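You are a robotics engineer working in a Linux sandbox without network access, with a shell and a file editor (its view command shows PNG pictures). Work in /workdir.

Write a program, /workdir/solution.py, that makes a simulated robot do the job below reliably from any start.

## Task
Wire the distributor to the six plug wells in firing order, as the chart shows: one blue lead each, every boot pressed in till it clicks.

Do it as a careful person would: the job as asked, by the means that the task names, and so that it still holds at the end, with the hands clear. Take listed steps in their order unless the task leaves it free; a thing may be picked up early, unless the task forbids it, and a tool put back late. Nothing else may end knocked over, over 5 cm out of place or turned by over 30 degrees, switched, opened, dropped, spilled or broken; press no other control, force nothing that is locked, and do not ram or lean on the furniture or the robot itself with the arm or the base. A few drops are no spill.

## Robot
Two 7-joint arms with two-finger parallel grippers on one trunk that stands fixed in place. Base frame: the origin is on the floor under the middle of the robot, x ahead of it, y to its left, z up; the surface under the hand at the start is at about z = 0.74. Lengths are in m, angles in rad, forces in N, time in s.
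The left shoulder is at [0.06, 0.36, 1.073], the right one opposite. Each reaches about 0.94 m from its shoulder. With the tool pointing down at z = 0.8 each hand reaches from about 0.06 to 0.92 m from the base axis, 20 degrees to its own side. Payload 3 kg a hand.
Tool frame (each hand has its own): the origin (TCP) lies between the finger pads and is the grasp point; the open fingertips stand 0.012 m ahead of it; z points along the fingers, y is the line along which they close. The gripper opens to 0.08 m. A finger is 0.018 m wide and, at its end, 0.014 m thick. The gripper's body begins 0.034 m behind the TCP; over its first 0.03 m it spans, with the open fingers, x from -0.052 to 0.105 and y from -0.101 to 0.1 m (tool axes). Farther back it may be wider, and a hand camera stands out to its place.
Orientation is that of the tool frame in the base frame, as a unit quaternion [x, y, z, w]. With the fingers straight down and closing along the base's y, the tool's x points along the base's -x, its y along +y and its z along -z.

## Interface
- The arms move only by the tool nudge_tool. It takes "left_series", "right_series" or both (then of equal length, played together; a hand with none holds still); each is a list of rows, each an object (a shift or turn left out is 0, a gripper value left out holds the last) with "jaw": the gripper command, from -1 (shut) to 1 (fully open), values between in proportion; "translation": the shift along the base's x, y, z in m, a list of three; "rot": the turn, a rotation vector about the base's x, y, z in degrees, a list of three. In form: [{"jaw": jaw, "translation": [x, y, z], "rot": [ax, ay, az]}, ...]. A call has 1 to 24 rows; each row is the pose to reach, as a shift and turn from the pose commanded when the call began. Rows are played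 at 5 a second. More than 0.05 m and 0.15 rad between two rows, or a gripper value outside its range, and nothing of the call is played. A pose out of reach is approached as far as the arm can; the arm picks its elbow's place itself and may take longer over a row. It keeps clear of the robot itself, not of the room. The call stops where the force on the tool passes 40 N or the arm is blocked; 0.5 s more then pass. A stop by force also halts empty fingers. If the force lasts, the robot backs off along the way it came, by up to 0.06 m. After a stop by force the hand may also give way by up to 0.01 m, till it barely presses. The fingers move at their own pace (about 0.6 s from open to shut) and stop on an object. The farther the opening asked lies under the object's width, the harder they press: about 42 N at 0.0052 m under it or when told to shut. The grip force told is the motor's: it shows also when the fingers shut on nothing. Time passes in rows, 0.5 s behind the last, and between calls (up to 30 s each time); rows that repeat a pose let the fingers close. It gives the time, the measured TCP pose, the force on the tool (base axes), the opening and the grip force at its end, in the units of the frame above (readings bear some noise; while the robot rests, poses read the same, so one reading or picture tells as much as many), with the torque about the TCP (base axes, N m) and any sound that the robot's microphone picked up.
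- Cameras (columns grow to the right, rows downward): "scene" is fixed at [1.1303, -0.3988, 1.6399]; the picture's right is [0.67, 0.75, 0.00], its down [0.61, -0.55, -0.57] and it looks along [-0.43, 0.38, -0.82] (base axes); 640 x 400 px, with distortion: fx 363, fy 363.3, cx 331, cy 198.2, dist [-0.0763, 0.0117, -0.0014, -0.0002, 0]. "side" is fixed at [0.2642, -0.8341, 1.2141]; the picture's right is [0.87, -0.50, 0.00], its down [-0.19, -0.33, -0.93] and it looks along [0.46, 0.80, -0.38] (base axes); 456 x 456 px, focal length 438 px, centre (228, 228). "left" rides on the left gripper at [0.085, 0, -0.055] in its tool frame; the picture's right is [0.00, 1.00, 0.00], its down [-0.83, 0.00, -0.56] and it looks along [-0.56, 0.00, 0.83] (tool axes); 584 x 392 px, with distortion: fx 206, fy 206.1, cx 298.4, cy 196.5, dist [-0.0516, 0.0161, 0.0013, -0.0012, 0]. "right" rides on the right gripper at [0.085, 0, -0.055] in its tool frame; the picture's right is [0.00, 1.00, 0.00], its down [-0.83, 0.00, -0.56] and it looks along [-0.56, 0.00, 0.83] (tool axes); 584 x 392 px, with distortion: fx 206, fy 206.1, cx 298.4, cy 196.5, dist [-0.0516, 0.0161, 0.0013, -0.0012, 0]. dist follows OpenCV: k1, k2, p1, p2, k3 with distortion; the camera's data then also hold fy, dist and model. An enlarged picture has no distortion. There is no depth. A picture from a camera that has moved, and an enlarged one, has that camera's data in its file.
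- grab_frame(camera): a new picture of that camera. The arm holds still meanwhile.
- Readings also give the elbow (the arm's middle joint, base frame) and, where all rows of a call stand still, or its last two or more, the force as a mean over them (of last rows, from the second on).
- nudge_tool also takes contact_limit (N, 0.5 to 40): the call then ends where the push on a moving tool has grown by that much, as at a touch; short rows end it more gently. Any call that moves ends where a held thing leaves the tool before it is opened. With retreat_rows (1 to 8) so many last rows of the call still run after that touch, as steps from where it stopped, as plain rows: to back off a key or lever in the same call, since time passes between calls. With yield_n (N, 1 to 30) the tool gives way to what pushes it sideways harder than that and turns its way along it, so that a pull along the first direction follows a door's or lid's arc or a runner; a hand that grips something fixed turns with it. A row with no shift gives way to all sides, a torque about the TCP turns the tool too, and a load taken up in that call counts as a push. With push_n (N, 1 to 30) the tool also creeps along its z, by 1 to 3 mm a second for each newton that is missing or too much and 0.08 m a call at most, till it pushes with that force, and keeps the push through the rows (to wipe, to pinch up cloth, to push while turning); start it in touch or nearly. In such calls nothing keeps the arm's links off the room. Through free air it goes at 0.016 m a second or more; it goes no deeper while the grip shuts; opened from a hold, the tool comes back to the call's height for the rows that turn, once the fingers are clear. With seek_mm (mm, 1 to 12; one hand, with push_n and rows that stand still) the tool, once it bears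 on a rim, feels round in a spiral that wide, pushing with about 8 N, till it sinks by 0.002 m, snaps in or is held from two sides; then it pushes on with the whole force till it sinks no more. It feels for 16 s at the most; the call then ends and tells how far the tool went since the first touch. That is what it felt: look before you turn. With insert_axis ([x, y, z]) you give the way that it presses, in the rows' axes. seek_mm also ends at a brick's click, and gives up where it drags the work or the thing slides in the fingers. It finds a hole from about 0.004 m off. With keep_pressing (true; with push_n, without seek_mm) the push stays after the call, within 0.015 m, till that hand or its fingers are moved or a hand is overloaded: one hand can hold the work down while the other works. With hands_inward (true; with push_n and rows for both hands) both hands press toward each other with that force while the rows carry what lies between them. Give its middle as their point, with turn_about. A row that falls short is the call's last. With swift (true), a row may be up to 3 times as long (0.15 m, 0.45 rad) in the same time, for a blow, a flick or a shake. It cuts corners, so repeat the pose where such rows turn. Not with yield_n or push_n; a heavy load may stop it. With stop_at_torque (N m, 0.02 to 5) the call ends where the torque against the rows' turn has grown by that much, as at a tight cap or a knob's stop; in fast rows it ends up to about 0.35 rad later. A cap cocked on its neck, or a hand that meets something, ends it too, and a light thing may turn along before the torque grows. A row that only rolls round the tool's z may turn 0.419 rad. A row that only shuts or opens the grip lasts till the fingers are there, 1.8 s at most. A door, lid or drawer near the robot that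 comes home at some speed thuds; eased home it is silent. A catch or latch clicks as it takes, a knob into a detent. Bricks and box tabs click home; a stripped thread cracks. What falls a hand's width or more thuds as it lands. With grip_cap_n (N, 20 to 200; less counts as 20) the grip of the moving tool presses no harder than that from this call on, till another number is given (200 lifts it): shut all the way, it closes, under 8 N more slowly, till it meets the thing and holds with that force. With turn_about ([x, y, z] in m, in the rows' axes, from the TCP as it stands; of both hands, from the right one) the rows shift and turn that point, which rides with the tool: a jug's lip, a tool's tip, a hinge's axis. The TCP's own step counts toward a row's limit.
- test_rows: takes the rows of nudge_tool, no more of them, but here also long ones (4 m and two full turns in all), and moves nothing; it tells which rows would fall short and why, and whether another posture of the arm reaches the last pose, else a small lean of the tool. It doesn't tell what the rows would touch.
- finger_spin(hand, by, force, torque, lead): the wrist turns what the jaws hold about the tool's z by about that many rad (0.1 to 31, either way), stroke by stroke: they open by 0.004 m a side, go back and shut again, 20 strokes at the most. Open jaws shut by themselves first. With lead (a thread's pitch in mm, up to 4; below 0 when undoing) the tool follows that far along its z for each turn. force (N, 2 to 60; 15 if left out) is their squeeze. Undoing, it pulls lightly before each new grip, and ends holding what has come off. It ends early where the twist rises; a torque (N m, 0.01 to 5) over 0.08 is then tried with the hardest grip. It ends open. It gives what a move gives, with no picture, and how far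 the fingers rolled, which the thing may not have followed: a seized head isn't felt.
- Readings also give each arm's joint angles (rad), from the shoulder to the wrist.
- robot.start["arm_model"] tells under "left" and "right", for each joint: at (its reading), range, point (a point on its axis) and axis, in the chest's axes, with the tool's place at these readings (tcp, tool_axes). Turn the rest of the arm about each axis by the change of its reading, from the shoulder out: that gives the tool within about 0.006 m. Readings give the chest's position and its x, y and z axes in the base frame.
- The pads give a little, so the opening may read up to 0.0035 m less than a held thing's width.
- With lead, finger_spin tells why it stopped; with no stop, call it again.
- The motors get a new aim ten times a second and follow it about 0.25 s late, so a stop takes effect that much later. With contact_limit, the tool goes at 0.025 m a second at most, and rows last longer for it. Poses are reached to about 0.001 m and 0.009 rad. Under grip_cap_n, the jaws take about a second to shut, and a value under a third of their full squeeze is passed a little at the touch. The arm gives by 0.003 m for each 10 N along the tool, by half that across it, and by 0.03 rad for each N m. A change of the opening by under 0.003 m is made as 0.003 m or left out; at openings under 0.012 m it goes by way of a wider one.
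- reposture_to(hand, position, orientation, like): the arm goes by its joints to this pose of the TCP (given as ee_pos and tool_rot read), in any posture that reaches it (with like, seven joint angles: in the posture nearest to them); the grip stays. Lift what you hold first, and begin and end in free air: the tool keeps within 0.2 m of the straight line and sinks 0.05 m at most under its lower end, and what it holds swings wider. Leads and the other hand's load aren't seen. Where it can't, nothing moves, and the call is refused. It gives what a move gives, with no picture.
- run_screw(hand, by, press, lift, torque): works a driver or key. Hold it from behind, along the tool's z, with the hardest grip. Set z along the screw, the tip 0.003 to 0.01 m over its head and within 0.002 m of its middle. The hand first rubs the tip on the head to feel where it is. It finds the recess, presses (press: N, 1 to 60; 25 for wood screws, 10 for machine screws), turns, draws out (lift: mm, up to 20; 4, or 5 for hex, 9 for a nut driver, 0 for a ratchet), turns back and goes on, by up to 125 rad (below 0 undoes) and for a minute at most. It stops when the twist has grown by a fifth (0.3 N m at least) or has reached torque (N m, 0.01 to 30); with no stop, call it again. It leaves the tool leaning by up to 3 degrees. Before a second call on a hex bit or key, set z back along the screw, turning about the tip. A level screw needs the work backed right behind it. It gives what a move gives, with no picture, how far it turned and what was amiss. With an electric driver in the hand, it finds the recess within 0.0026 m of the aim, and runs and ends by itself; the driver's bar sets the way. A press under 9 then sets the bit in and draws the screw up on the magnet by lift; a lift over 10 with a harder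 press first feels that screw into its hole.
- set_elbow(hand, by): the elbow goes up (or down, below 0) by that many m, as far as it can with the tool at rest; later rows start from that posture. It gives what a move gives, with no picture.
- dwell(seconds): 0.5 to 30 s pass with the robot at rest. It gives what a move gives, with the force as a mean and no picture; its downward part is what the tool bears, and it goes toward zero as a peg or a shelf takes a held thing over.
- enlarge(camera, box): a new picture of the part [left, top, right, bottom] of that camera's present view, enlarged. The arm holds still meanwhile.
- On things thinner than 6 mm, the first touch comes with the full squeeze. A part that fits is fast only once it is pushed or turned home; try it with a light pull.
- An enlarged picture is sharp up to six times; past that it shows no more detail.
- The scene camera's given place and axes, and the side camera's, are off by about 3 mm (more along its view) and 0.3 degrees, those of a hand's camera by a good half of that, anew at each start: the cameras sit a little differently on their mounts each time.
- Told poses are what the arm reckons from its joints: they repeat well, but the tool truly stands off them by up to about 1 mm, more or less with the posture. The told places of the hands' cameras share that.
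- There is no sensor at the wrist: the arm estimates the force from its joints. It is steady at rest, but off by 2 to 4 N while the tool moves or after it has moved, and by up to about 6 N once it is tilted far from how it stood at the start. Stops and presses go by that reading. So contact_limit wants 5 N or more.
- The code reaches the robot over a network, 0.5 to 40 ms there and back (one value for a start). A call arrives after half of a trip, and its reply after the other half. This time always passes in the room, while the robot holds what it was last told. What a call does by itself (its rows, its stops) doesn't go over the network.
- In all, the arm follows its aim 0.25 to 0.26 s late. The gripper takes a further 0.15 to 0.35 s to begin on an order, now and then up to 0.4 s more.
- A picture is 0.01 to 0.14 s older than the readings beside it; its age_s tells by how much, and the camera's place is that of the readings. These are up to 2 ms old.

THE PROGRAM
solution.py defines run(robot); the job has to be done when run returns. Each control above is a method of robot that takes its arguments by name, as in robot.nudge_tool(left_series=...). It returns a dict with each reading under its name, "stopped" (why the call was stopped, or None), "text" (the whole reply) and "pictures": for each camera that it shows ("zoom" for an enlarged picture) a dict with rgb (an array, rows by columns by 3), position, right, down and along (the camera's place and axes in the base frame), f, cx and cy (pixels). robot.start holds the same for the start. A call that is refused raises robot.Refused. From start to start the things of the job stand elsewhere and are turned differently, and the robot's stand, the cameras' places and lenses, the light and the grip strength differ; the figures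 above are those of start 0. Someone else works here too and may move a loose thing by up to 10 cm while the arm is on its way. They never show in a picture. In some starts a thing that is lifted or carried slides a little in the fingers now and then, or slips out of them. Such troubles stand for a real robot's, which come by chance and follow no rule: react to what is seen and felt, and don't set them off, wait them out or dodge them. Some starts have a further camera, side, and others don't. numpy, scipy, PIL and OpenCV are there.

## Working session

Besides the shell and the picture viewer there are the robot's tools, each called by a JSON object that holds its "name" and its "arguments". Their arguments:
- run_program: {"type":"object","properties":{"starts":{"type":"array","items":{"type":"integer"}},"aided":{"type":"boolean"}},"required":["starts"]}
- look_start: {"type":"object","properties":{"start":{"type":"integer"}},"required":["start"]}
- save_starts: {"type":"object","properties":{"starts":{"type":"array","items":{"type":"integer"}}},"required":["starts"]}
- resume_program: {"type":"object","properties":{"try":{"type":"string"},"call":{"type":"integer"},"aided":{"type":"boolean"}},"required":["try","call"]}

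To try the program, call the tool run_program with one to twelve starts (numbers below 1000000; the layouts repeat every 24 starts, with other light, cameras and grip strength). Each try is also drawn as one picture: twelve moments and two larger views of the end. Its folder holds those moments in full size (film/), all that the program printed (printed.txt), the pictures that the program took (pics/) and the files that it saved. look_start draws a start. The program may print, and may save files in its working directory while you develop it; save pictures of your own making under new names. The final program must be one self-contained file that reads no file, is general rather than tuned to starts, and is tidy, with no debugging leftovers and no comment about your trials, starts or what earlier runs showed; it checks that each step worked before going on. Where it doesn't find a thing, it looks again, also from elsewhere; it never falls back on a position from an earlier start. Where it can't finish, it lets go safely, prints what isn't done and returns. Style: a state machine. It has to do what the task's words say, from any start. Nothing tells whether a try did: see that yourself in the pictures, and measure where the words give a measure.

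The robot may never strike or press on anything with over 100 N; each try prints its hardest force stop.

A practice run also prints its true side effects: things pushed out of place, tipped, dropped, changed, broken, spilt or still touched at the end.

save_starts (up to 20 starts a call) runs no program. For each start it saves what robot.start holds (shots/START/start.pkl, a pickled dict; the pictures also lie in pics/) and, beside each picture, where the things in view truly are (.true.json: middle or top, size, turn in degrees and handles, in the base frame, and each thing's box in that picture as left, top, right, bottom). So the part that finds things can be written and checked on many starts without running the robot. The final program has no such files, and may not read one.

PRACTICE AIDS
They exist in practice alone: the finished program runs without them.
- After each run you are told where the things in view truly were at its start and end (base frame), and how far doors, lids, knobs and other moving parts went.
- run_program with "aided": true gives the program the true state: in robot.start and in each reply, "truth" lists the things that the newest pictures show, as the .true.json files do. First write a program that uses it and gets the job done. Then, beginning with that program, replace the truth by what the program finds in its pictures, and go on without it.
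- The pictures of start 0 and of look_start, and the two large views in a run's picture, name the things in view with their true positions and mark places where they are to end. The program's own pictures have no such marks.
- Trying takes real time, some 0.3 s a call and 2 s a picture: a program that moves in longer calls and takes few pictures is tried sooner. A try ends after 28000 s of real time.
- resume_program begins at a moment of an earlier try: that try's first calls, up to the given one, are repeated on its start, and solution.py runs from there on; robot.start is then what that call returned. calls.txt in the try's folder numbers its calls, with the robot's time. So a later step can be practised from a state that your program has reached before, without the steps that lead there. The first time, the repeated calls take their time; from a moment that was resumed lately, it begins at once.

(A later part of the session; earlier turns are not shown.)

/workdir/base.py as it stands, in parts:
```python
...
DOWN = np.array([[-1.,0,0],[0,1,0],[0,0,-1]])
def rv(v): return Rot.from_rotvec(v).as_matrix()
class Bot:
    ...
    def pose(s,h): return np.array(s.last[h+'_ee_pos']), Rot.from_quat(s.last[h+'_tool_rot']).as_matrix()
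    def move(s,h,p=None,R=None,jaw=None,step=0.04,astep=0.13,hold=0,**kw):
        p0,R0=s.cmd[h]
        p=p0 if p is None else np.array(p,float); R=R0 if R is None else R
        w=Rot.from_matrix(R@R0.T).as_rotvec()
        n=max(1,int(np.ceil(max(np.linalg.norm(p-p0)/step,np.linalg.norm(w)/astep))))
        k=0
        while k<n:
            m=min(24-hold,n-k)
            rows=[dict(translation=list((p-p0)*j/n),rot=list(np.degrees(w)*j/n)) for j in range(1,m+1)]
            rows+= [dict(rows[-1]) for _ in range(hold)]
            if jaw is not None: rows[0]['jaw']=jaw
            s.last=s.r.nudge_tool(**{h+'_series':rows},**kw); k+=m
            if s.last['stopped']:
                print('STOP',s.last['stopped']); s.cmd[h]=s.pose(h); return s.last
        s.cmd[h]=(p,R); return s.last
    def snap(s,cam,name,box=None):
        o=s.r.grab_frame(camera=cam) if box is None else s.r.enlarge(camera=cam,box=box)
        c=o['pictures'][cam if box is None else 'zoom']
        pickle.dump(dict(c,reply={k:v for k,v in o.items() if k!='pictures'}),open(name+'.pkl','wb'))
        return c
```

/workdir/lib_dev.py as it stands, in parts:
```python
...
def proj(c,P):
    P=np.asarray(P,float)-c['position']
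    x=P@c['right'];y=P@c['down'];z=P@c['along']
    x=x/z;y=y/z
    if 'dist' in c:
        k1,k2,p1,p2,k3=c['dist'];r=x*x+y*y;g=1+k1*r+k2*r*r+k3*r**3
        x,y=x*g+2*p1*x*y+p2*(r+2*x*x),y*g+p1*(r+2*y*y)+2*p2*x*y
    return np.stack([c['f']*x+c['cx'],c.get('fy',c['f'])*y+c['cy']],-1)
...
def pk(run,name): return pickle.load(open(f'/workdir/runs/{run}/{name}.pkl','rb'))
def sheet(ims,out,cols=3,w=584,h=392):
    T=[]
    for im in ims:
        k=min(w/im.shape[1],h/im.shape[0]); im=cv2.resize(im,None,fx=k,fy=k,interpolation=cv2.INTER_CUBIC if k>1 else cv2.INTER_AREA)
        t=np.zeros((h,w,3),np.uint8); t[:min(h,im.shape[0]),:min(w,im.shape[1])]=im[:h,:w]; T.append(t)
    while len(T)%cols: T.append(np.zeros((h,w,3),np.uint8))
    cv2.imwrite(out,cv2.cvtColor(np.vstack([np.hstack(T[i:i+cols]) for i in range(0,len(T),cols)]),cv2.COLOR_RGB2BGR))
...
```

View /workdir/v/a.png

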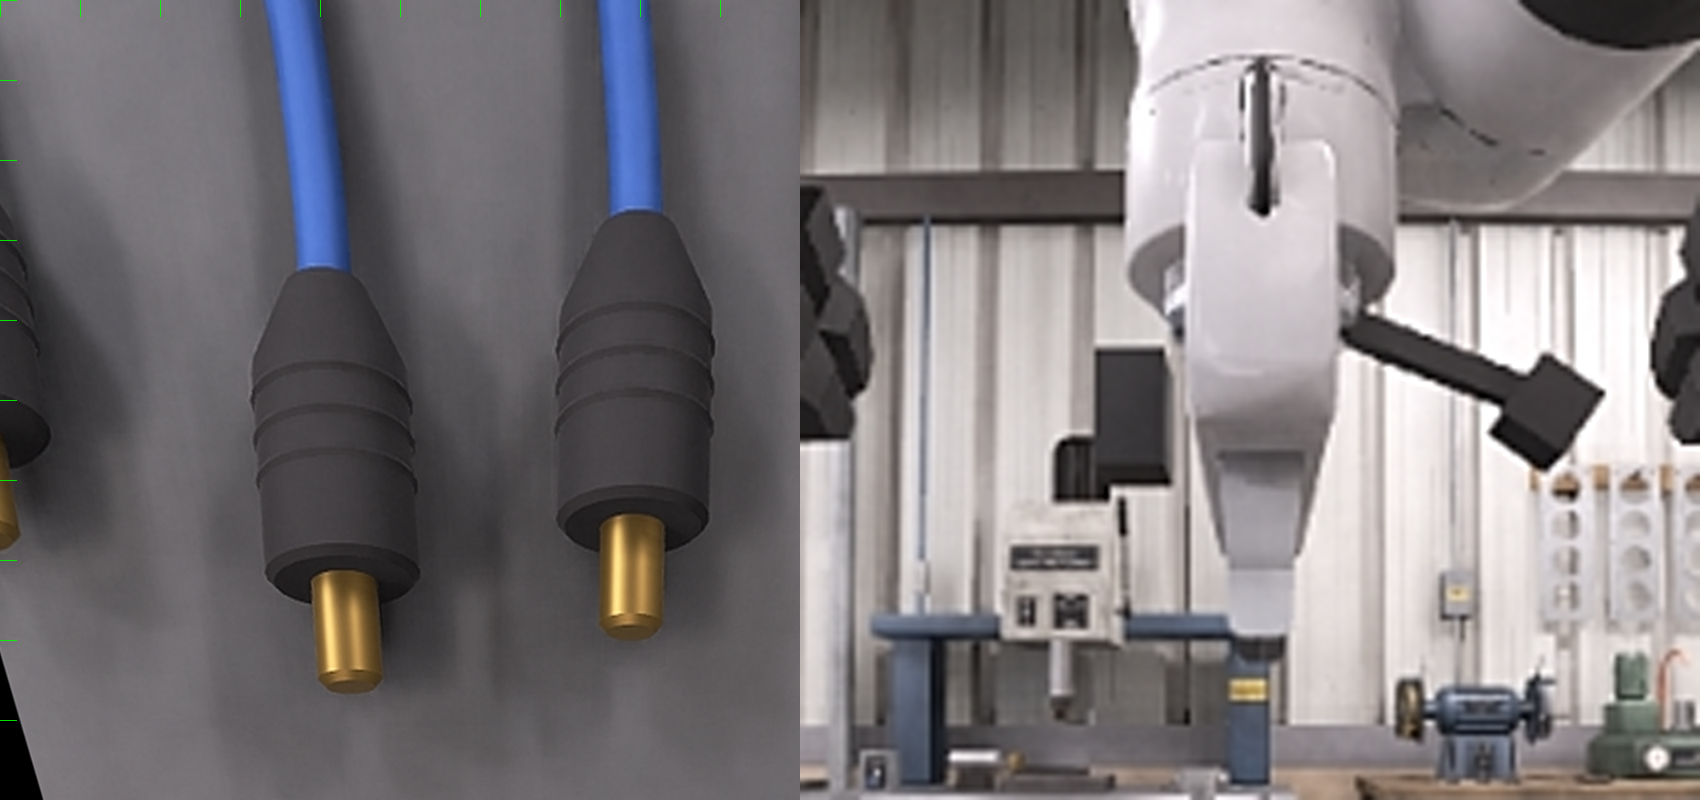

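```bash
cd /workdir; cat >> base.py <<'E'
def brief(o,h):
    print('  t',o['time_s'],'p',o[h+'_ee_pos'],'F',o[h+'_contact_force'],'T',o[h+'_ft_torque'],'op',o[h+'_opening'],o[h+'_finger_force'],'q',o[h+'_joint angles'],o['stopped'],[ (k,o[k]) for k in o if k not in KEYS])
KEYS=None
def grasp_R(pin,up,th):
    pin=np.array(pin,float);up=np.array(up,float)
    z=np.sin(th)*pin-np.cos(th)*up; x=np.cos(th)*pin+np.sin(th)*up
    return np.stack([x,np.cross(z,x),z],1)
def jaw(w): return w/0.04-1
E
cat > exp.py <<'E'
def run(robot):
    global KEYS
    KEYS=set(robot.start)|{'left joints allow a turn about the tool\'s z of','right joints allow a turn about the tool\'s z of'}
    b=Bot(robot); t=time.time(); h='left'
    b.move(h,[0.53,0.30,0.9],DOWN,jaw=jaw(0.03))
    for th in (0,30,45,55,60,65,70):
        R=grasp_R([-1,0,0],[0,0,1],np.radians(th))
        b.move(h,[0.51,0.30,0.79],R)
        o=b.move(h,[0.51,0.30,0.74],R,step=0.004,contact_limit=6); print(th); brief(o,h)
        b.move(h,[0.51,0.30,0.79],R)
    print(time.time()-t)
    pin=np.array([-np.cos(np.radians(9.5)),-np.sin(np.radians(9.5)),0]); c=np.array([0.599,0.300,0.749])+pin*0.023
    R=grasp_R(pin,[0,0,1],np.radians(55))
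    b.move(h,c+[0,0,0.05],R); b.snap(h,'a0')
    o=b.move(h,c+[0,0,0.0075],R,step=0.005,contact_limit=6); brief(o,h)
    o=b.move(h,jaw=-1,hold=5); brief(o,h); b.snap(h,'a1',[200,130,400,300])
    o=b.move(h,c+[0,0,0.15],R,step=0.02); brief(o,h); b.snap('side','a2',[60,130,360,330])
    R2=grasp_R([0,0,-1],[-1,0,0],np.radians(55))
    o=b.move(h,c+[0,0,0.15],R2); brief(o,h); b.snap('side','a3',[60,130,360,330])
    R3=grasp_R([0,0,-1],[0,1,0],np.radians(55))
    o=b.move(h,c+[0,0,0.35],R2); brief(o,h); b.snap('side','a4',[30,30,400,330]); b.snap(h,'a5',[200,130,400,300])
    print(time.time()-t)
E
cat base.py exp.py > solution.py
```

```text
(no output)
```

{"name": "run_program", "arguments": {"starts": [0], "aided": true}}

```text
start 0: the program ran to its end; ended at 41 s after 34 calls; force stops 1, the hardest at 40 N; side effects: ig lead a is still touched; picture: runs/004_start0/film.png
truly, at the start (base frame, m): ignition lead middle [0.716, -0.222, 0.745]; lead boot middle [0.566, -0.231, 0.749], turned -84.0 degrees; lead boot middle [0.865, -0.201, 0.749], turned -84.0 degrees; ignition lead middle [0.717, -0.282, 0.745]; lead boot middle [0.566, -0.28, 0.749], turned -88.0 degrees; lead boot middle [0.867, -0.271, 0.749], turned -88.0 degrees; ignition lead middle [0.767, -0.36, 0.745]; lead boot middle [0.616, -0.367, 0.749], turned -85.0 degrees; lead boot middle [0.916, -0.34, 0.749], turned -85.0 degrees; ignition lead middle [0.717, 0.216, 0.745]; lead boot middle [0.566, 0.212, 0.749], turned -91.0 degrees; lead boot middle [0.867, 0.208, 0.749], turned -91.0 degrees; ignition lead middle [0.709, 0.265, 0.745]; lead boot middle [0.559, 0.249, 0.749], turned -86.0 degrees; lead boot middle [0.86, 0.269, 0.749], turned -86.0 degrees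; ignition lead middle [0.724, 0.327, 0.745]
truly, at the end (base frame, m): ignition lead middle [0.716, -0.222, 0.745]; lead boot middle [0.566, -0.231, 0.749], turned -84.0 degrees; lead boot middle [0.865, -0.201, 0.749], turned -84.0 degrees; ignition lead middle [0.717, -0.282, 0.745]; lead boot middle [0.566, -0.28, 0.749], turned -88.0 degrees; lead boot middle [0.867, -0.271, 0.749], turned -88.0 degrees; ignition lead middle [0.767, -0.36, 0.745]; lead boot middle [0.616, -0.367, 0.749], turned -85.0 degrees; lead boot middle [0.916, -0.34, 0.749], turned -85.0 degrees; ignition lead middle [0.717, 0.216, 0.745]; lead boot middle [0.566, 0.212, 0.749], turned -91.0 degrees; lead boot middle [0.867, 0.208, 0.749], turned -91.0 degrees; ignition lead middle [0.709, 0.265, 0.745]; lead boot middle [0.559, 0.249, 0.749], turned -86.0 degrees; lead boot middle [0.86, 0.269, 0.749], turned -86.0 degrees; ignition lead middle [0.681, 0.338, 1.155]
 far along as the tool got [('stops so far', '1, the hardest at 40 N'), ('stopped in row 3 (left hand)', "the force on the tool changed by as much as was asked; the commanded pose now lies on the row's line, as far along as the tool got")]
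STOP stopped in row 2 (left hand): the force on the tool changed by as much as was asked; the commanded pose now lies on the row's line, as far along as the tool got
70
  t 25.9 p [0.5116, 0.3003, 0.7911] F [-2.4, 2.7, 2.2] T [-0.13, -0.2, 0.42] op 0.03 0.0 q [0.045, 0.963, 0.054, 1.478, 0.059, 1.909, 0.086] stopped in row 2 (left hand): the force on the tool changed by as much as was asked; the commanded pose now lies on the row's line, as far along as the tool got [('stops so far', '1, the hardest at 40 N'), ('stopped in row 2 (left hand)', "the force on the tool changed by as much as was asked; the commanded pose now lies on the row's line, as far along as the tool got")]
33.794126749038696
STOP stopped in row 9 (left hand): the force on the tool changed by as much as was asked; the commanded pose now lies on the row's line, as far along as the tool got
  t 30.2 p [0.5756, 0.296, 0.7632] F [1.2, 2.0, -0.4] T [-0.22, -0.01, 0.36] op 0.03 0.0 q [0.019, 0.993, 0.038, 1.396, 0.154, 1.698, 0.166] stopped in row 9 (left hand): the force on the tool changed by as much as was asked; the commanded pose now lies on the row's line, as far along as the tool got [('stops so far', '1, the hardest at 40 N'), ('stopped in row 9 (left hand)', "the force on the tool changed by as much as was asked; the commanded pose now lies on the row's line, as far along as the tool got")]
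  t 32.4 p [0.5757, 0.2964, 0.7635] F [0.3, 2.0, 1.0] T [-0.2, -0.12, 0.24] op 0.017 42.5 q [0.019, 0.997, 0.038, 1.391, 0.154, 1.705, 0.164] None [('left_mean force', [0.62, 1.84, 0.85]), ('right_mean force', [-0.25, -0.44, 0.13]), ('stops so far', '1, the hardest at 40 N')]
  t 34.3 p [0.5761, 0.2967, 0.8987] F [-1.2, 3.1, -0.6] T [-0.27, -0.05, 0.39] op 0.017 42.2 q [0.01, 0.75, 0.044, 1.454, 0.161, 1.89, 0.194] None [('stops so far', '1, the hardest at 40 N')]
  t 37.9 p [0.576, 0.2968, 0.8993] F [0.4, 2.0, -2.6] T [0.03, 0.0, -0.23] op 0.017 41.6 q [0.93, 0.302, -0.895, 2.625, -0.51, -0.326, 0.672] None [('stops so far', '1, the hardest at 40 N')]
  t 40.8 p [0.5756, 0.2966, 1.0989] F [-0.7, 1.3, -3.9] T [0.21, -0.03, -0.12] op 0.017 41.4 q [2.752, 0.363, -2.599, 2.564, 0.265, 0.304, -0.042] None [('stops so far', '1, the hardest at 40 N')]
68.05606055259705
```

```bash
cd /workdir; cut -c1-230 runs/004_start0/printed.txt | head -24;  python3 -c "
from lib_dev import *
sheet([pk('004_start0',n)['rgb'] for n in 'a0 a1 a2 a3 a4 a5'.split()],'v/a.png')"
```

```text
STOP stopped in row 12 (left hand): the force on the tool passed its limit at 40 N (the readings are from after the stop); the commanded pose is now the measured one
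0
  t 5.6 p [0.5104, 0.2999, 0.7525] F [1.9, 1.7, -0.8] T [-0.15, 0.29, 0.11] op 0.03 0.0 q [0.117, 0.454, 0.01, 2.496, -0.021, 0.194, 0.147] stopped in row 12 (left hand): the force on the tool passed its limit at 40 N (the reading
STOP stopped in row 11 (left hand): the force on the tool changed by as much as was asked; the commanded pose now lies on the row's line, as far along as the tool got
30
  t 10.8 p [0.51, 0.3003, 0.7551] F [-2.4, 0.7, -0.1] T [-0.09, -0.18, 0.24] op 0.03 0.1 q [0.066, 0.585, 0.045, 2.122, 0.037, 0.956, 0.08] stopped in row 11 (left hand): the force on the tool changed by as much as was asked; the 
STOP stopped in row 9 (left hand): the force on the tool changed by as much as was asked; the commanded pose now lies on the row's line, as far along as the tool got
45
  t 14.9 p [0.511, 0.2995, 0.763] F [1.0, 1.6, 0.7] T [-0.21, 0.04, 0.34] op 0.03 0.1 q [0.058, 0.712, 0.049, 1.89, 0.045, 1.319, 0.08] stopped in row 9 (left hand): the force on the tool changed by as much as was asked; the comma
STOP stopped in row 6 (left hand): the force on the tool changed by as much as was asked; the commanded pose now lies on the row's line, as far along as the tool got
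55
  t 18.2 p [0.5093, 0.3002, 0.7752] F [1.4, 0.8, 0.6] T [-0.13, -0.04, 0.23] op 0.03 0.2 q [0.052, 0.803, 0.049, 1.731, 0.051, 1.567, 0.08] stopped in row 6 (left hand): the force on the tool changed by as much as was asked; the c
STOP stopped in row 4 (left hand): the force on the tool changed by as much as was asked; the commanded pose now lies on the row's line, as far along as the tool got
60
  t 21.0 p [0.5094, 0.2998, 0.7806] F [-0.1, 2.5, -0.8] T [-0.19, 0.07, 0.49] op 0.03 0.0 q [0.049, 0.85, 0.052, 1.656, 0.054, 1.677, 0.079] stopped in row 4 (left hand): the force on the tool changed by as much as was asked; the 
STOP stopped in row 3 (left hand): the force on the tool changed by as much as was asked; the commanded pose now lies on the row's line, as far along as the tool got
65
  t 23.6 p [0.5097, 0.3, 0.7866] F [-0.7, 0.6, 0.0] T [-0.13, -0.15, 0.25] op 0.03 0.1 q [0.049, 0.909, 0.052, 1.562, 0.052, 1.805, 0.084] stopped in row 3 (left hand): the force on the tool changed by as much as was asked; the co
STOP stopped in row 2 (left hand): the force on the tool changed by as much as was asked; the commanded pose now lies on the row's line, as far along as the tool got
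70
  t 25.9 p [0.5116, 0.3003, 0.7911] F [-2.4, 2.7, 2.2] T [-0.13, -0.2, 0.42] op 0.03 0.0 q [0.045, 0.963, 0.054, 1.478, 0.059, 1.909, 0.086] stopped in row 2 (left hand): the force on the tool changed by as much as was asked; the 
33.794126749038696
STOP stopped in row 9 (left hand): the force on the tool changed by as much as was asked; the commanded pose now lies on the row's line, as far along as the tool got
  t 30.2 p [0.5756, 0.296, 0.7632] F [1.2, 2.0, -0.4] T [-0.22, -0.01, 0.36] op 0.03 0.0 q [0.019, 0.993, 0.038, 1.396, 0.154, 1.698, 0.166] stopped in row 9 (left hand): the force on the tool changed by as much as was asked; the 
```

View /workdir/v/a.png

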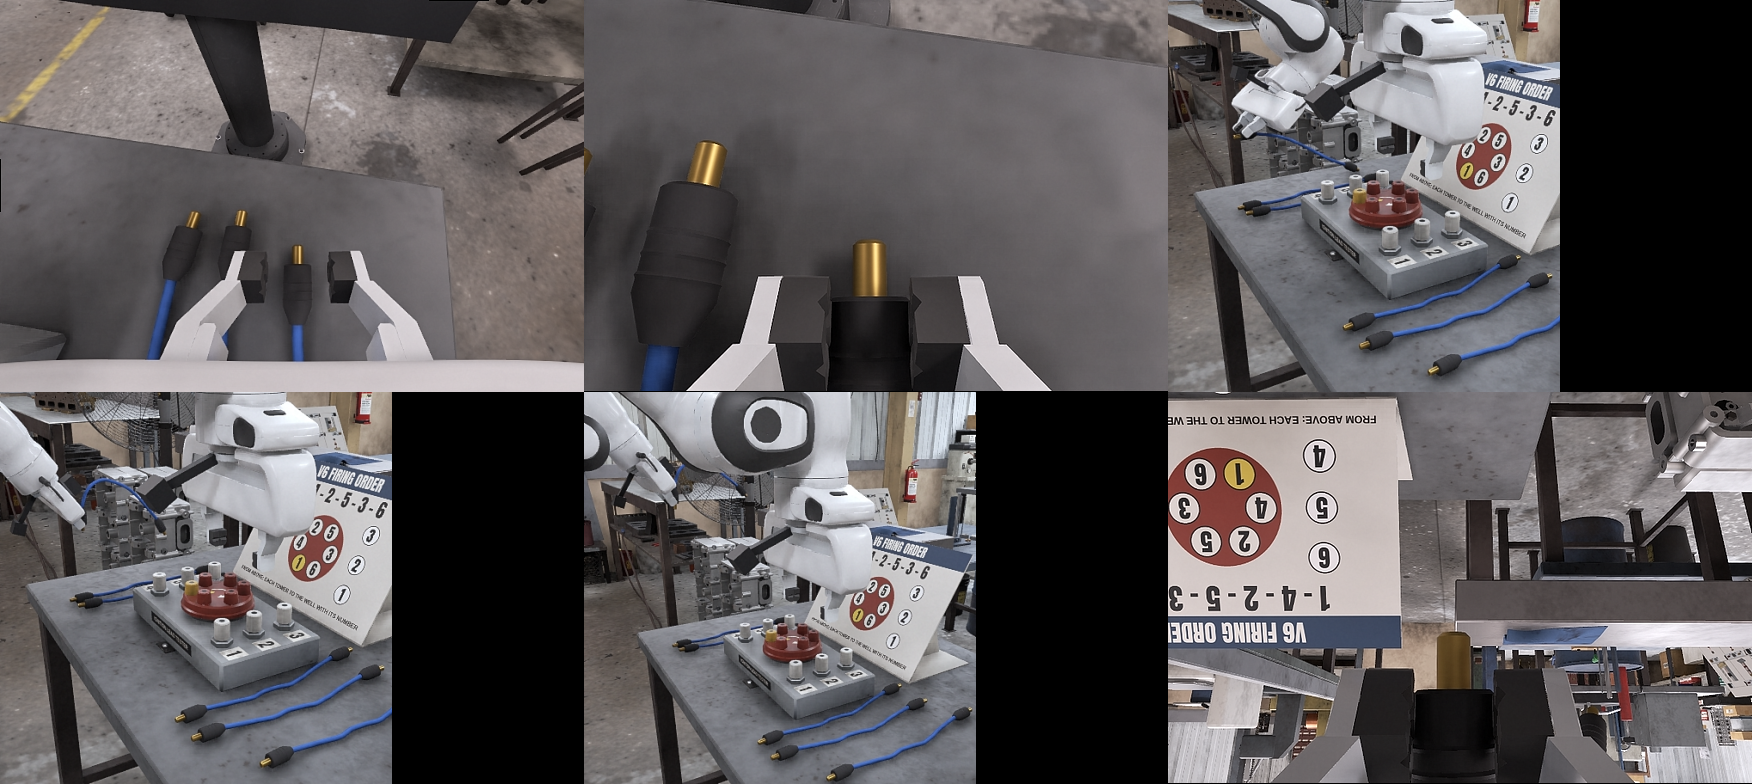

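```bash
cd /workdir; cat > exp.py <<'E'
def run(robot):
    b=Bot(robot); t=time.time(); h='left'
    b.move('right',[0.45,-0.4,1.1],DOWN)
    C=np.array([0.73,-0.022,0.83]); k=0
    for yaw,pitch,off in [(0,34,(-0.02,0,0.22)),(0,20,(-0.1,0.08,0.2)),(-60,20,(-0.08,0.12,0.2)),(50,20,(-0.08,-0.08,0.2)),(0,0,(-0.15,0,0.18)),(-90,10,(0,0.2,0.18))]:
        R=rv([0,0,np.radians(yaw)])@rv([0,np.radians(pitch),0])@DOWN
        b.move(h,C+off-R@[0.085,0,-0.055],R)
        c=b.snap(h,f'b{k}')
        import sys; sys.path.insert(0,'/workdir'); from lib_dev import proj
        uv=proj(c,[C+[x,y,0] for x in (-.08,.08) for y in (-.14,.14)])
        box=[int(max(0,uv[:,0].min())),int(max(0,uv[:,1].min())),int(min(584,uv[:,0].max())),int(min(392,uv[:,1].max()))]
        b.snap(h,f'bz{k}',box); k+=1
    b.move(h,[0.5,0.1,1.0],DOWN,jaw=jaw(0.02))
    res=[]
    for yaw,th,roll,p in [(0,50,0,(0.49,0.03)),(0,60,0,(0.48,0.03)),(0,70,0,(0.47,0.03)),(0,55,10,(0.48,0.03)),(0,55,-10,(0.48,0.03)),(0,55,25,(0.48,0.03)),(0,55,-25,(0.48,0.03)),(0,35,25,(0.49,0.03)),(0,0,25,(0.54,0.03)),(0,0,40,(0.54,0.03)),(0,0,-40,(0.54,0.03)),(0,-20,25,(0.57,0.03)),(0,-30,0,(0.60,0.03)),(0,-40,0,(0.60,0.03)),(0,-35,15,(0.60,0.03))]:
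        R=rv([0,0,np.radians(yaw)])@rv([np.radians(roll),0,0])@rv([0,np.radians(th),0])@DOWN
        n=R.T@[0,0,-1]
        H=max(np.dot([x,y,z],n) for x in (-.06,.105) for y in (-.105,.105) for z in (-.03,-.1) if not (x>0 and abs(y)>0.1 and False))
        H=max(H,0.02)
        b.move(h,b.cmd[h][0]*[1,1,0]+[0,0,0.87])
        b.move(h,[*p,0.87],R)
        b.move(h,[*p,0.745+H],R)
        o=b.move(h,[*p,0.745],R,step=0.003,contact_limit=6)
        P,Rm=b.pose(h); print('RES',th,roll,np.round(Rm.T@[0,0,-1],3),round(P[2]-0.74,4),o['stopped'] and o['stopped'][:70],o['left_joint angles'])
    print(time.time()-t)
E
cat base.py exp.py > solution.py
```

```text
(no output)
```

{"name": "run_program", "arguments": {"starts": [0], "aided": true}}

```text
start 0: the program ran to its end; ended at 140 s after 82 calls; force stops 0; side effects: none; picture: runs/005_start0/film.png
truly, at the start (base frame, m): ignition lead middle [0.716, -0.222, 0.745]; lead boot middle [0.566, -0.231, 0.749], turned -84.0 degrees; lead boot middle [0.865, -0.201, 0.749], turned -84.0 degrees; ignition lead middle [0.717, -0.282, 0.745]; lead boot middle [0.566, -0.28, 0.749], turned -88.0 degrees; lead boot middle [0.867, -0.271, 0.749], turned -88.0 degrees; ignition lead middle [0.767, -0.36, 0.745]; lead boot middle [0.616, -0.367, 0.749], turned -85.0 degrees; lead boot middle [0.916, -0.34, 0.749], turned -85.0 degrees; ignition lead middle [0.717, 0.216, 0.745]; lead boot middle [0.566, 0.212, 0.749], turned -91.0 degrees; lead boot middle [0.867, 0.208, 0.749], turned -91.0 degrees; ignition lead middle [0.709, 0.265, 0.745]; lead boot middle [0.559, 0.249, 0.749], turned -86.0 degrees; lead boot middle [0.86, 0.269, 0.749], turned -86.0 degrees; ignition lead middle [0.724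, 0.327, 0.745]
truly, at the end (base frame, m): ignition lead middle [0.716, -0.222, 0.745]; lead boot middle [0.566, -0.231, 0.749], turned -84.0 degrees; lead boot middle [0.865, -0.201, 0.749], turned -84.0 degrees; ignition lead middle [0.717, -0.282, 0.745]; lead boot middle [0.566, -0.28, 0.749], turned -88.0 degrees; lead boot middle [0.867, -0.271, 0.749], turned -88.0 degrees; ignition lead middle [0.767, -0.36, 0.745]; lead boot middle [0.616, -0.367, 0.749], turned -85.0 degrees; lead boot middle [0.916, -0.34, 0.749], turned -85.0 degrees; ignition lead middle [0.717, 0.216, 0.745]; lead boot middle [0.566, 0.212, 0.749], turned -91.0 degrees; lead boot middle [0.867, 0.208, 0.749], turned -91.0 degrees; ignition lead middle [0.709, 0.265, 0.745]; lead boot middle [0.559, 0.249, 0.749], turned -86.0 degrees; lead boot middle [0.86, 0.269, 0.749], turned -86.0 degrees; ignition lead middle [0.724, 0.327, 0.745]
RES 50 0 [-0.64  -0.002  0.769] 0.0532 None [0.068, 0.602, 0.396, 2.061, 0.08, 1.148, 0.414]
RES 60 0 [-0.763  0.002  0.647] 0.0533 None [0.075, 0.682, 0.38, 1.962, 0.122, 1.332, 0.393]
RES 70 0 [-0.862  0.001  0.506] 0.0529 None [0.063, 0.78, 0.386, 1.857, 0.147, 1.506, 0.396]
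RES 55 10 [-0.695 -0.172  0.698] 0.0532 None [0.12, 0.658, 0.379, 1.974, 0.017, 1.309, 0.578]
RES 55 -10 [-0.693  0.174  0.699] 0.0528 None [0.024, 0.618, 0.398, 2.072, 0.211, 1.178, 0.211]
RES 55 25 [-0.639 -0.419  0.645] 0.0531 None [0.209, 0.717, 0.346, 1.871, -0.087, 1.454, 0.812]
RES 55 -25 [-0.636  0.422  0.646] 0.0533 None [-0.077, 0.628, 0.443, 2.11, 0.349, 1.14, -0.065]
RES 35 25 [-0.379 -0.425  0.822] 0.0531 None [0.243, 0.572, 0.36, 2.065, -0.295, 1.166, 0.906]
RES 0 25 [ 0.16  -0.423  0.892] 0.0529 None [0.297, 0.471, 0.304, 2.244, -0.927, 0.78, 1.325]
RES 0 40 [ 0.137 -0.64   0.756] 0.0534 None [0.37, 0.565, 0.335, 2.114, -0.958, 1.107, 1.344]
RES 0 -40 [0.136 0.643 0.754] 0.0535 None [-0.086, 0.476, 0.541, 2.358, 1.815, 0.335, -1.339]
RES -20 25 [ 0.454 -0.421  0.785] 0.0527 None [0.719, 0.471, -0.143, 2.272, -1.339, 0.574, 1.702]
RES -30 0 [ 0.646 -0.001  0.763] 0.0529 None [-0.862, 1.36, 1.236, 2.374, -2.416, 1.232, 1.768]
RES -40 0 [0.77  0.001 0.639] 0.053 None [-0.831, 1.316, 1.183, 2.414, -2.62, 1.283, 1.918]
RES -35 15 [ 0.686 -0.256  0.681] 0.0527 None [-0.705, 1.243, 1.206, 2.36, -2.377, 1.429, 1.749]
149.5980405807495
```

```bash
cd /workdir; grep RES runs/005_start0/printed.txt | cut -c1-200; python3 -c "
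from lib_dev import *
sheet([pk('005_start0',f'bz{n}')['rgb'] for n in range(6)],'v/a.png')"
```

```text
RES 50 0 [-0.64  -0.002  0.769] 0.0532 None [0.068, 0.602, 0.396, 2.061, 0.08, 1.148, 0.414]
RES 60 0 [-0.763  0.002  0.647] 0.0533 None [0.075, 0.682, 0.38, 1.962, 0.122, 1.332, 0.393]
RES 70 0 [-0.862  0.001  0.506] 0.0529 None [0.063, 0.78, 0.386, 1.857, 0.147, 1.506, 0.396]
RES 55 10 [-0.695 -0.172  0.698] 0.0532 None [0.12, 0.658, 0.379, 1.974, 0.017, 1.309, 0.578]
RES 55 -10 [-0.693  0.174  0.699] 0.0528 None [0.024, 0.618, 0.398, 2.072, 0.211, 1.178, 0.211]
RES 55 25 [-0.639 -0.419  0.645] 0.0531 None [0.209, 0.717, 0.346, 1.871, -0.087, 1.454, 0.812]
RES 55 -25 [-0.636  0.422  0.646] 0.0533 None [-0.077, 0.628, 0.443, 2.11, 0.349, 1.14, -0.065]
RES 35 25 [-0.379 -0.425  0.822] 0.0531 None [0.243, 0.572, 0.36, 2.065, -0.295, 1.166, 0.906]
RES 0 25 [ 0.16  -0.423  0.892] 0.0529 None [0.297, 0.471, 0.304, 2.244, -0.927, 0.78, 1.325]
RES 0 40 [ 0.137 -0.64   0.756] 0.0534 None [0.37, 0.565, 0.335, 2.114, -0.958, 1.107, 1.344]
RES 0 -40 [0.136 0.643 0.754] 0.0535 None [-0.086, 0.476, 0.541, 2.358, 1.815, 0.335, -1.339]
RES -20 25 [ 0.454 -0.421  0.785] 0.0527 None [0.719, 0.471, -0.143, 2.272, -1.339, 0.574, 1.702]
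RES -30 0 [ 0.646 -0.001  0.763] 0.0529 None [-0.862, 1.36, 1.236, 2.374, -2.416, 1.232, 1.768]
RES -40 0 [0.77  0.001 0.639] 0.053 None [-0.831, 1.316, 1.183, 2.414, -2.62, 1.283, 1.918]
RES -35 15 [ 0.686 -0.256  0.681] 0.0527 None [-0.705, 1.243, 1.206, 2.36, -2.377, 1.429, 1.749]
```

View /workdir/v/a.png

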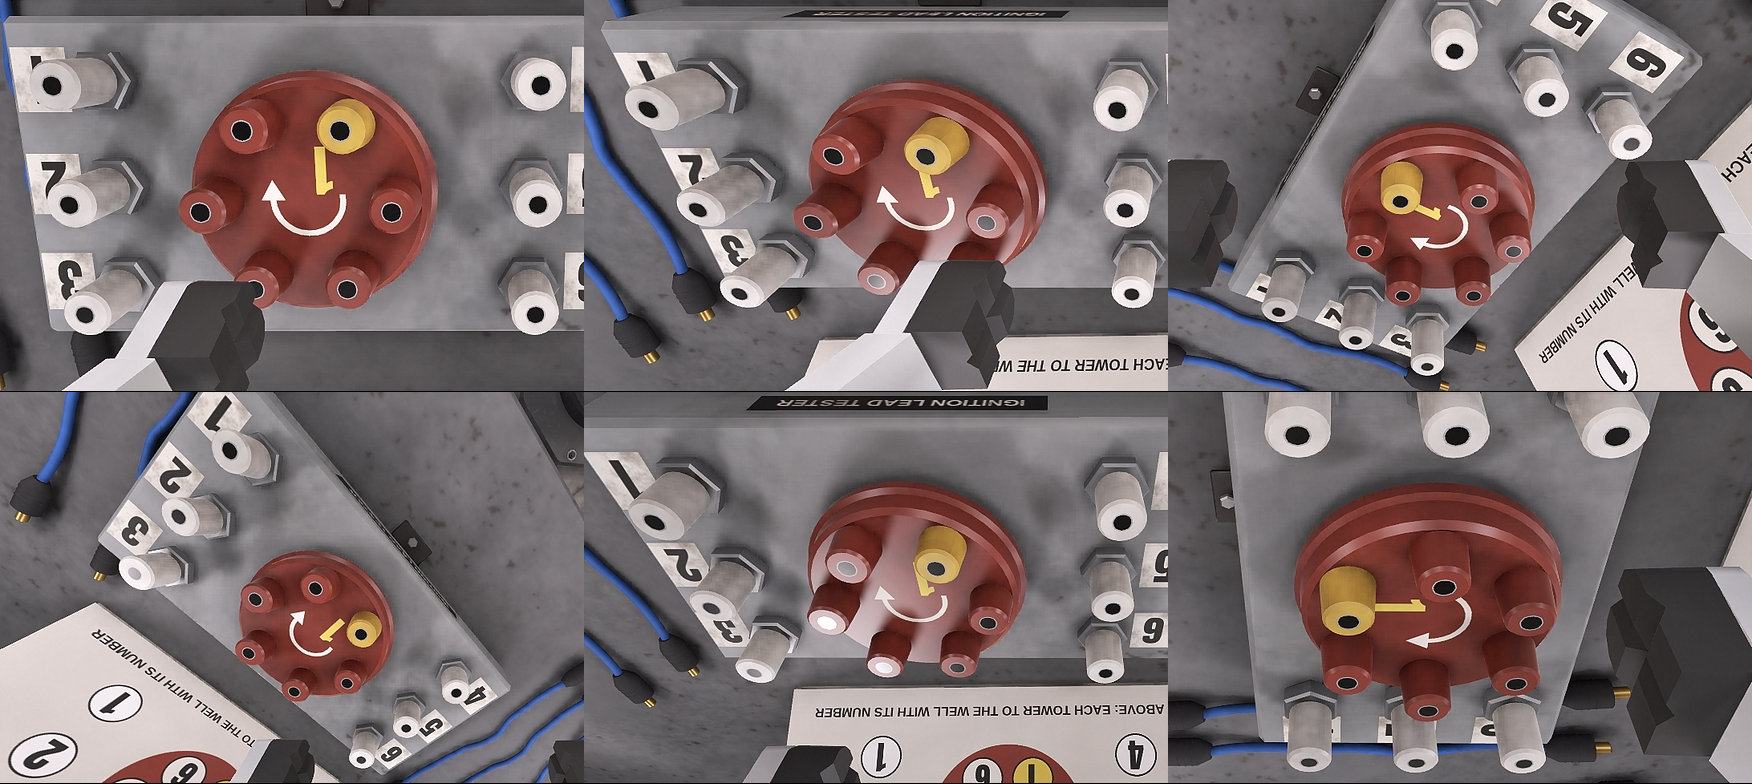

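```bash
cd /workdir; python3 - <<'E'
import re
s=open('base.py').read()
s=s.replace("""        s.cmd[h]=(p,R); return s.last""","""        pm,Rm=s.pose(h)
        if np.linalg.norm(pm-p)>0.004 or Rot.from_matrix(Rm@R.T).magnitude()>0.03:
            print('SHORT',np.round(pm-p,4),[l for l in s.last['text'].split('\\n') if not l.startswith(('left_','right_','chest','time'))]); p,R=pm,Rm
        s.cmd[h]=(p,R); return s.last""")
open('base.py','w').write(s)
s=open('exp.py').read()
a=s.index("    C=np.array"); b=s.index("    b.move(h,[0.5,0.1,1.0]")
s=s[:a]+"    R=rv([0,np.radians(34),0])@DOWN; b.move(h,np.array([0.71,-0.022,1.05])-R@[0.085,0,-0.055],R)\n"+s[b:]
open('exp.py','w').write(s)
from lib_dev import *
for k in range(6): r=pk('005_start0',f'b{k}')['reply']; print(r['left_ee_pos'],r['left_joint angles'])
E
cat base.py exp.py > solution.py
```

```text
Traceback (most recent call last):
  File "<stdin>", line 13, in <module>
KeyError: 'left_ee_pos'
```

{"name": "run_program", "arguments": {"starts": [0], "aided": true}}

```text
start 0: the program ran to its end; ended at 107 s after 63 calls; force stops 0; side effects: none; picture: runs/006_start0/film.png
truly, at the start (base frame, m): ignition lead middle [0.716, -0.222, 0.745]; lead boot middle [0.566, -0.231, 0.749], turned -84.0 degrees; lead boot middle [0.865, -0.201, 0.749], turned -84.0 degrees; ignition lead middle [0.717, -0.282, 0.745]; lead boot middle [0.566, -0.28, 0.749], turned -88.0 degrees; lead boot middle [0.867, -0.271, 0.749], turned -88.0 degrees; ignition lead middle [0.767, -0.36, 0.745]; lead boot middle [0.616, -0.367, 0.749], turned -85.0 degrees; lead boot middle [0.916, -0.34, 0.749], turned -85.0 degrees; ignition lead middle [0.717, 0.216, 0.745]; lead boot middle [0.566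, 0.212, 0.749], turned -91.0 degrees; lead boot middle [0.867, 0.208, 0.749], turned -91.0 degrees; ignition lead middle [0.709, 0.265, 0.745]; lead boot middle [0.559, 0.249, 0.749], turned -86.0 degrees; lead boot middle [0.86, 0.269, 0.749], turned -86.0 degrees; ignition lead middle [0.724, 0.327, 0.745]
truly, at the end (base frame, m): ignition lead middle [0.716, -0.222, 0.745]; lead boot middle [0.566, -0.231, 0.749], turned -84.0 degrees; lead boot middle [0.865, -0.201, 0.749], turned -84.0 degrees; ignition lead middle [0.717, -0.282, 0.745]; lead boot middle [0.566, -0.28, 0.749], turned -88.0 degrees; lead boot middle [0.867, -0.271, 0.749], turned -88.0 degrees; ignition lead middle [0.767, -0.36, 0.745]; lead boot middle [0.616, -0.367, 0.749], turned -85.0 degrees; lead boot middle [0.916, -0.34, 0.749], turned -85.0 degrees; ignition lead middle [0.717, 0.216, 0.745]; lead boot middle [0.566, 0.212, 0.749], turned -91.0 degrees; lead boot middle [0.867, 0.208, 0.749], turned -91.0 degrees; ignition lead middle [0.709, 0.265, 0.745]; lead boot middle [0.559, 0.249, 0.749], turned -86.0 degrees; lead boot middle [0.86, 0.269, 0.749], turned -86.0 degrees; ignition lead middle [0.724, 0.327, 0.745]
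ar along as the tool got
RES 35 25 [-0.528 -0.417  0.74 ] 0.0238 stopped in row 14 (left hand): the force on the tool changed by as muc [0.506, 0.901, 0.154, 1.517, -0.04, 1.466, 0.808]
STOP stopped in row 3 (left hand): the force on the tool changed by as much as was asked; the commanded pose now lies on the row's line, as far along as the tool got
RES 0 25 [-0.001 -0.424  0.906] 0.0215 stopped in row 3 (left hand): the force on the tool changed by as much [0.637, 0.735, 0.049, 1.812, -0.466, 0.935, 1.018]
STOP stopped in row 8 (left hand): the force on the tool changed by as much as was asked; the commanded pose now lies on the row's line, as far along as the tool got
RES 0 40 [ 0.001 -0.64   0.769] 0.0328 stopped in row 8 (left hand): the force on the tool changed by as much [0.733, 0.826, 0.016, 1.634, -0.534, 1.244, 1.066]
STOP stopped in row 8 (left hand): the force on the tool changed by as much as was asked; the commanded pose now lies on the row's line, as far along as the tool got
RES 0 -40 [-0.004  0.635  0.773] 0.0326 stopped in row 8 (left hand): the force on the tool changed by as much [-0.258, 0.834, 0.81, 2.173, 0.756, 0.127, -0.445]
STOP stopped in row 14 (left hand): the force on the tool changed by as much as was asked; the commanded pose now lies on the row's line, as far along as the tool got
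RES -20 25 [ 0.303 -0.417  0.857] 0.0233 stopped in row 14 (left hand): the force on the tool changed by as muc [0.953, 0.735, -0.304, 1.925, -0.625, 0.607, 1.18]
STOP stopped in row 8 (left hand): the force on the tool changed by as much as was asked; the commanded pose now lies on the row's line, as far along as the tool got
RES -30 0 [0.506 0.001 0.863] 0.0151 stopped in row 8 (left hand): the force on the tool changed by as much [1.03, 0.829, -0.552, 2.033, -0.752, -0.08, 1.485]
STOP stopped in row 11 (left hand): the force on the tool changed by as much as was asked; the commanded pose now lies on the row's line, as far along as the tool got
RES -40 0 [ 0.641 -0.001  0.767] 0.0235 stopped in row 11 (left hand): the force on the tool changed by as muc [1.36, 1.026, -0.869, 2.084, -0.604, -0.267, 1.602]
STOP stopped in row 17 (left hand): the force on the tool changed by as much as was asked; the commanded pose now lies on the row's line, as far along as the tool got
RES -35 15 [ 0.555 -0.259  0.79 ] 0.0206 stopped in row 17 (left hand): the force on the tool changed by as muc [1.253, 0.89, -0.7, 2.009, -0.675, 0.129, 1.415]
114.77235627174377
```

```bash
cd /workdir; grep -v STOP runs/006_start0/printed.txt | cut -c1-700 | sed 's/stopped in row.*the force on the tool/f/' | head -40
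```

```text
SHORT [-0.0462  0.0858  0.0484] ['left hand out of reach, approached as far as the arm can: row 7 (row 7: the arm is stretched; short by 0.029 m and 0.052 rad)', "left joints allow a turn about the tool's z of: [4.189, -1.571]"]
RES 50 0 [-0.768  0.002  0.641] 0.0147 f changed by as much [0.305, 0.963, 0.257, 1.506, 0.197, 1.471, 0.436]
RES 60 0 [-0.862  0.004  0.508] 0.0349 stopped in row 9 (left hand): the arm was blocked (hand on something o [0.279, 0.995, 0.269, 1.45, 0.244, 1.646, 0.442]
RES 70 0 [-0.94   0.001  0.341] 0.0724 stopped in row 8 (left hand): the arm was blocked (hand on something o [0.255, 1.026, 0.29, 1.368, 0.293, 1.871, 0.473]
RES 55 10 [-0.806 -0.172  0.567] 0.019 f changed by as muc [0.358, 1.021, 0.225, 1.398, 0.178, 1.632, 0.59]
RES 55 -10 [-0.806  0.174  0.566] 0.0191 f changed by as muc [0.251, 0.969, 0.288, 1.534, 0.279, 1.492, 0.278]
RES 55 25 [-0.742 -0.419  0.524] 0.0311 f changed by as muc [0.436, 1.073, 0.18, 1.262, 0.12, 1.798, 0.803]
RES 55 -25 [-0.745  0.41   0.526] 0.0309 f changed by as muc [0.169, 0.935, 0.332, 1.609, 0.372, 1.443, 0.052]
RES 35 25 [-0.528 -0.417  0.74 ] 0.0238 f changed by as muc [0.506, 0.901, 0.154, 1.517, -0.04, 1.466, 0.808]
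RES 0 25 [-0.001 -0.424  0.906] 0.0215 f changed by as much [0.637, 0.735, 0.049, 1.812, -0.466, 0.935, 1.018]
RES 0 40 [ 0.001 -0.64   0.769] 0.0328 f changed by as much [0.733, 0.826, 0.016, 1.634, -0.534, 1.244, 1.066]
RES 0 -40 [-0.004  0.635  0.773] 0.0326 f changed by as much [-0.258, 0.834, 0.81, 2.173, 0.756, 0.127, -0.445]
RES -20 25 [ 0.303 -0.417  0.857] 0.0233 f changed by as muc [0.953, 0.735, -0.304, 1.925, -0.625, 0.607, 1.18]
RES -30 0 [0.506 0.001 0.863] 0.0151 f changed by as much [1.03, 0.829, -0.552, 2.033, -0.752, -0.08, 1.485]
RES -40 0 [ 0.641 -0.001  0.767] 0.0235 f changed by as muc [1.36, 1.026, -0.869, 2.084, -0.604, -0.267, 1.602]
RES -35 15 [ 0.555 -0.259  0.79 ] 0.0206 f changed by as muc [1.253, 0.89, -0.7, 2.009, -0.675, 0.129, 1.415]
114.77235627174377
```

```bash
cd /workdir; cat > fitblock.py <<'E'
from lib_dev import *
from scipy.optimize import least_squares
from scipy.spatial.transform import Rotation as Rot
np.set_printoptions(precision=4,suppress=True,linewidth=150)
C=np.array([0.730,-0.022])
S=[np.r_[C+0.046*np.array([np.cos(a),np.sin(a)]),0.842] for a in np.radians([150,90,30,-30,-90,-150])]+[np.r_[C+[x,y],0.831] for y in (-.118,.118) for x in (-.06,0,.06)]
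def hole(c,p,res=0.0002,n=80):
    g=np.arange(-n,n+1)*res;X,Y=np.meshgrid(g,g,indexing='ij')
    uv=proj(c,p+np.stack([X,Y,0*X],-1)).astype(np.float32)
    h,w=c['rgb'].shape[:2]
    if not(8<uv[n,n,0]<w-8 and 8<uv[n,n,1]<h-8): return None
    im=cv2.remap(c['rgb'].astype(np.float32).mean(2),uv[...,0],uv[...,1],cv2.INTER_CUBIC)
    best=[]
    r=np.hypot(*np.meshgrid(np.arange(-35,36),np.arange(-35,36)))*res
    for R in np.arange(0.004,0.0054,0.0001):
        d=(r-R)/0.0004;k=d*np.exp(-d*d/2);k-=np.exp(-d*d/2)*k.sum()/np.exp(-d*d/2).sum();k/=np.abs(k).sum()
        s=cv2.filter2D(im,-1,k.astype(np.float32))[45:-45,45:-45]
        i,j=np.unravel_index(s.argmax(),s.shape);best.append((s.max(),R,i,j))
    s,R,i,j=max(best)
    q=p+[(i+45-n)*res,(j+45-n)*res,0]
    return s,R,proj(c,q)
obs=[];cams=[pk('005_start0',f'bz{k}') for k in range(6)]+[pk('003_start0',n) for n in('v1z','v2z')]
full=[pk('005_start0',f'b{k}') for k in range(6)]+[pk('003_start0',n) for n in('v1','v2')]
for k,c in enumerate(cams):
    for i,p in enumerate(S):
        r=hole(c,p)
        if r and r[0]>8: obs.append((k,i,r[2],r[1]))
print(len(obs),np.median([o[3] for o in obs]))
def corr(c,e):
    A=np.stack([c['right'],c['down'],c['along']],1);B=A@Rot.from_rotvec(e[3:]).as_matrix()
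    return dict(c,position=c['position']+A@e[:3],right=B[:,0],down=B[:,1],along=B[:,2])
def res(v):
    P=v[:36].reshape(12,3);cs=[corr(c,v[36:]) for c in cams]
    return np.r_[np.concatenate([(proj(cs[k],P[i])-uv)/cs[k]['f']*0.22/0.0003 for k,i,uv,_ in obs]),v[36:39]/0.0015,v[39:]/0.003]
o=least_squares(res,np.r_[np.ravel(S),np.zeros(6)],loss='soft_l1',x_scale=0.001)
P=o.x[:36].reshape(12,3);print(P,o.x[36:]);print(P[:6].mean(0),P[6:].mean(0),P-P[:6].mean(0));r=o.fun[:-6].reshape(-1,2)*0.3
for k in range(8): print(k,np.median(r[[o_[0]==k for o_ in obs]],0),np.median(np.abs(r[[o_[0]==k for o_ in obs]]),0))
E
python3 fitblock.py
```

```text
90 0.004500000000000001
[[ 0.6913  0.0019  0.8423]
 [ 0.7312  0.0248  0.842 ]
 [ 0.7708  0.0015  0.8422]
 [ 0.771  -0.0443  0.8421]
 [ 0.731  -0.067   0.8425]
 [ 0.6912 -0.0441  0.8423]
 [ 0.671  -0.1389  0.8304]
 [ 0.7309 -0.1386  0.8309]
 [ 0.7909 -0.1391  0.8306]
 [ 0.6712  0.097   0.8301]
 [ 0.7312  0.0969  0.83  ]
 [ 0.7913  0.0969  0.8302]] [ 0.0002  0.0016  0.0017  0.0011 -0.0002 -0.0012]
[ 0.7311 -0.0212  0.8422] [ 0.7311 -0.021   0.8304] [[-0.0398  0.0231  0.0001]
 [ 0.0001  0.046  -0.0002]
 [ 0.0398  0.0227 -0.0001]
 [ 0.0399 -0.0231 -0.0001]
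 [-0.0001 -0.0458  0.0003]
 [-0.0399 -0.0229  0.    ]
 [-0.0601 -0.1177 -0.0118]
 [-0.0002 -0.1175 -0.0114]
 [ 0.0598 -0.1179 -0.0116]
 [-0.0599  0.1182 -0.0121]
 [ 0.0002  0.118  -0.0122]
 [ 0.0602  0.118  -0.0121]]
0 [-0.2101 -0.0014] [0.2101 0.0332]
1 [-0.0094 -0.1148] [0.0242 0.1208]
2 [ 0.079  -0.0259] [0.0814 0.0426]
3 [0.0447 0.1181] [0.0642 0.1181]
4 [-0.1686 -0.0331] [0.1686 0.0499]
5 [0.0168 0.0405] [0.0737 0.0456]
6 [ 0.1726 -0.0863] [0.1726 0.0935]
7 [0.0529 0.1832] [0.0859 0.1946]
```

```bash
cd /workdir; cat >> base.py <<'E'
def extra(o): return [l for l in o['text'].split('\n') if not l.startswith(('left_','right_','chest','time','left joints','right joints','stops so'))]
E
cat > exp.py <<'E'
def run(robot):
    b=Bot(robot); t=time.time(); h='left'
    b.move('right',[0.45,-0.3,1.05],DOWN)
    pin=np.array([-np.cos(np.radians(4)),-np.sin(np.radians(4)),0]); c=np.array([0.559,0.249,0.749])
    th=np.radians(40); R=grasp_R(pin,[0,0,1],th); G=c-0.0065*pin+[0,0,0.0075]
    b.move(h,G+[0,0,0.08],R,jaw=jaw(0.026)); b.move(h,G,R,step=0.015)
    o=b.move(h,jaw=-1); print(o['left_opening'],o['left_finger_force'],extra(o))
    tip=R.T@(c+0.0245*pin-G)
    b.snap(h,'g0',[220,170,380,350])
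    b.move(h,G+[0,0,0.22],R,step=0.03)
    R2=grasp_R([0,0,-1],[0,1,0],th); W=np.array([0.671,0.097,0.830])
    b.move(h,W+[-0.1,0.15,0.15]-R2@tip,R2); b.snap('side','s0',[60,100,360,330]); robot.dwell(seconds=1); b.snap('side','s1',[60,100,360,330])
    b.snap('right','r0')
    b.move(h,W+[0,0.0,0.15]-R2@tip,R2)
    b.move(h,W+[0,0.0,0.03]-R2@tip,R2)
    for k,off in enumerate([(0,0),(0.002,0),(0,0.003),(-0.004,0),(0,-0.005),(0.005,0.004)]):
        P=W+[*off,0.004]-R2@tip
        b.move(h,P+[0,0,0.01],R2); b.move(h,P,R2)
        if k in(0,5): b.snap(h,f'g{k+1}',[220,130,380,350])
        t0=b.last['time_s']
        o=b.last=robot.nudge_tool(left_series=[{}]*3,push_n=25,seek_mm=7,insert_axis=[0,0,-1])
        print(off,round(o['time_s']-t0,1),np.round(np.array(o['left_ee_pos'])+R2@tip-W,4),o['left_contact_force'],o['stopped'],extra(o))
        b.cmd[h]=b.pose(h)
        if k==0: b.snap(h,'g3',[220,130,380,350]); b.snap('side','s2',[60,100,360,330])
        if k<5:
            for j in range(4):
                o=b.move(h,b.cmd[h][0]+[0,0,0.002]); print('   pull',round(o['left_ee_pos'][2]+(R2@tip)[2]-W[2],4),o['left_contact_force'],o['left_opening'],extra(o))
            b.move(h,b.cmd[h][0]+[0,0,0.02])
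    b.move(h,jaw=jaw(0.03)); b.move(h,b.cmd[h][0]-R2[:,2]*0.1); b.snap('side','s3',[60,100,360,330])
    print(time.time()-t)
E
cat base.py exp.py > solution.py
```

```text
(no output)
```

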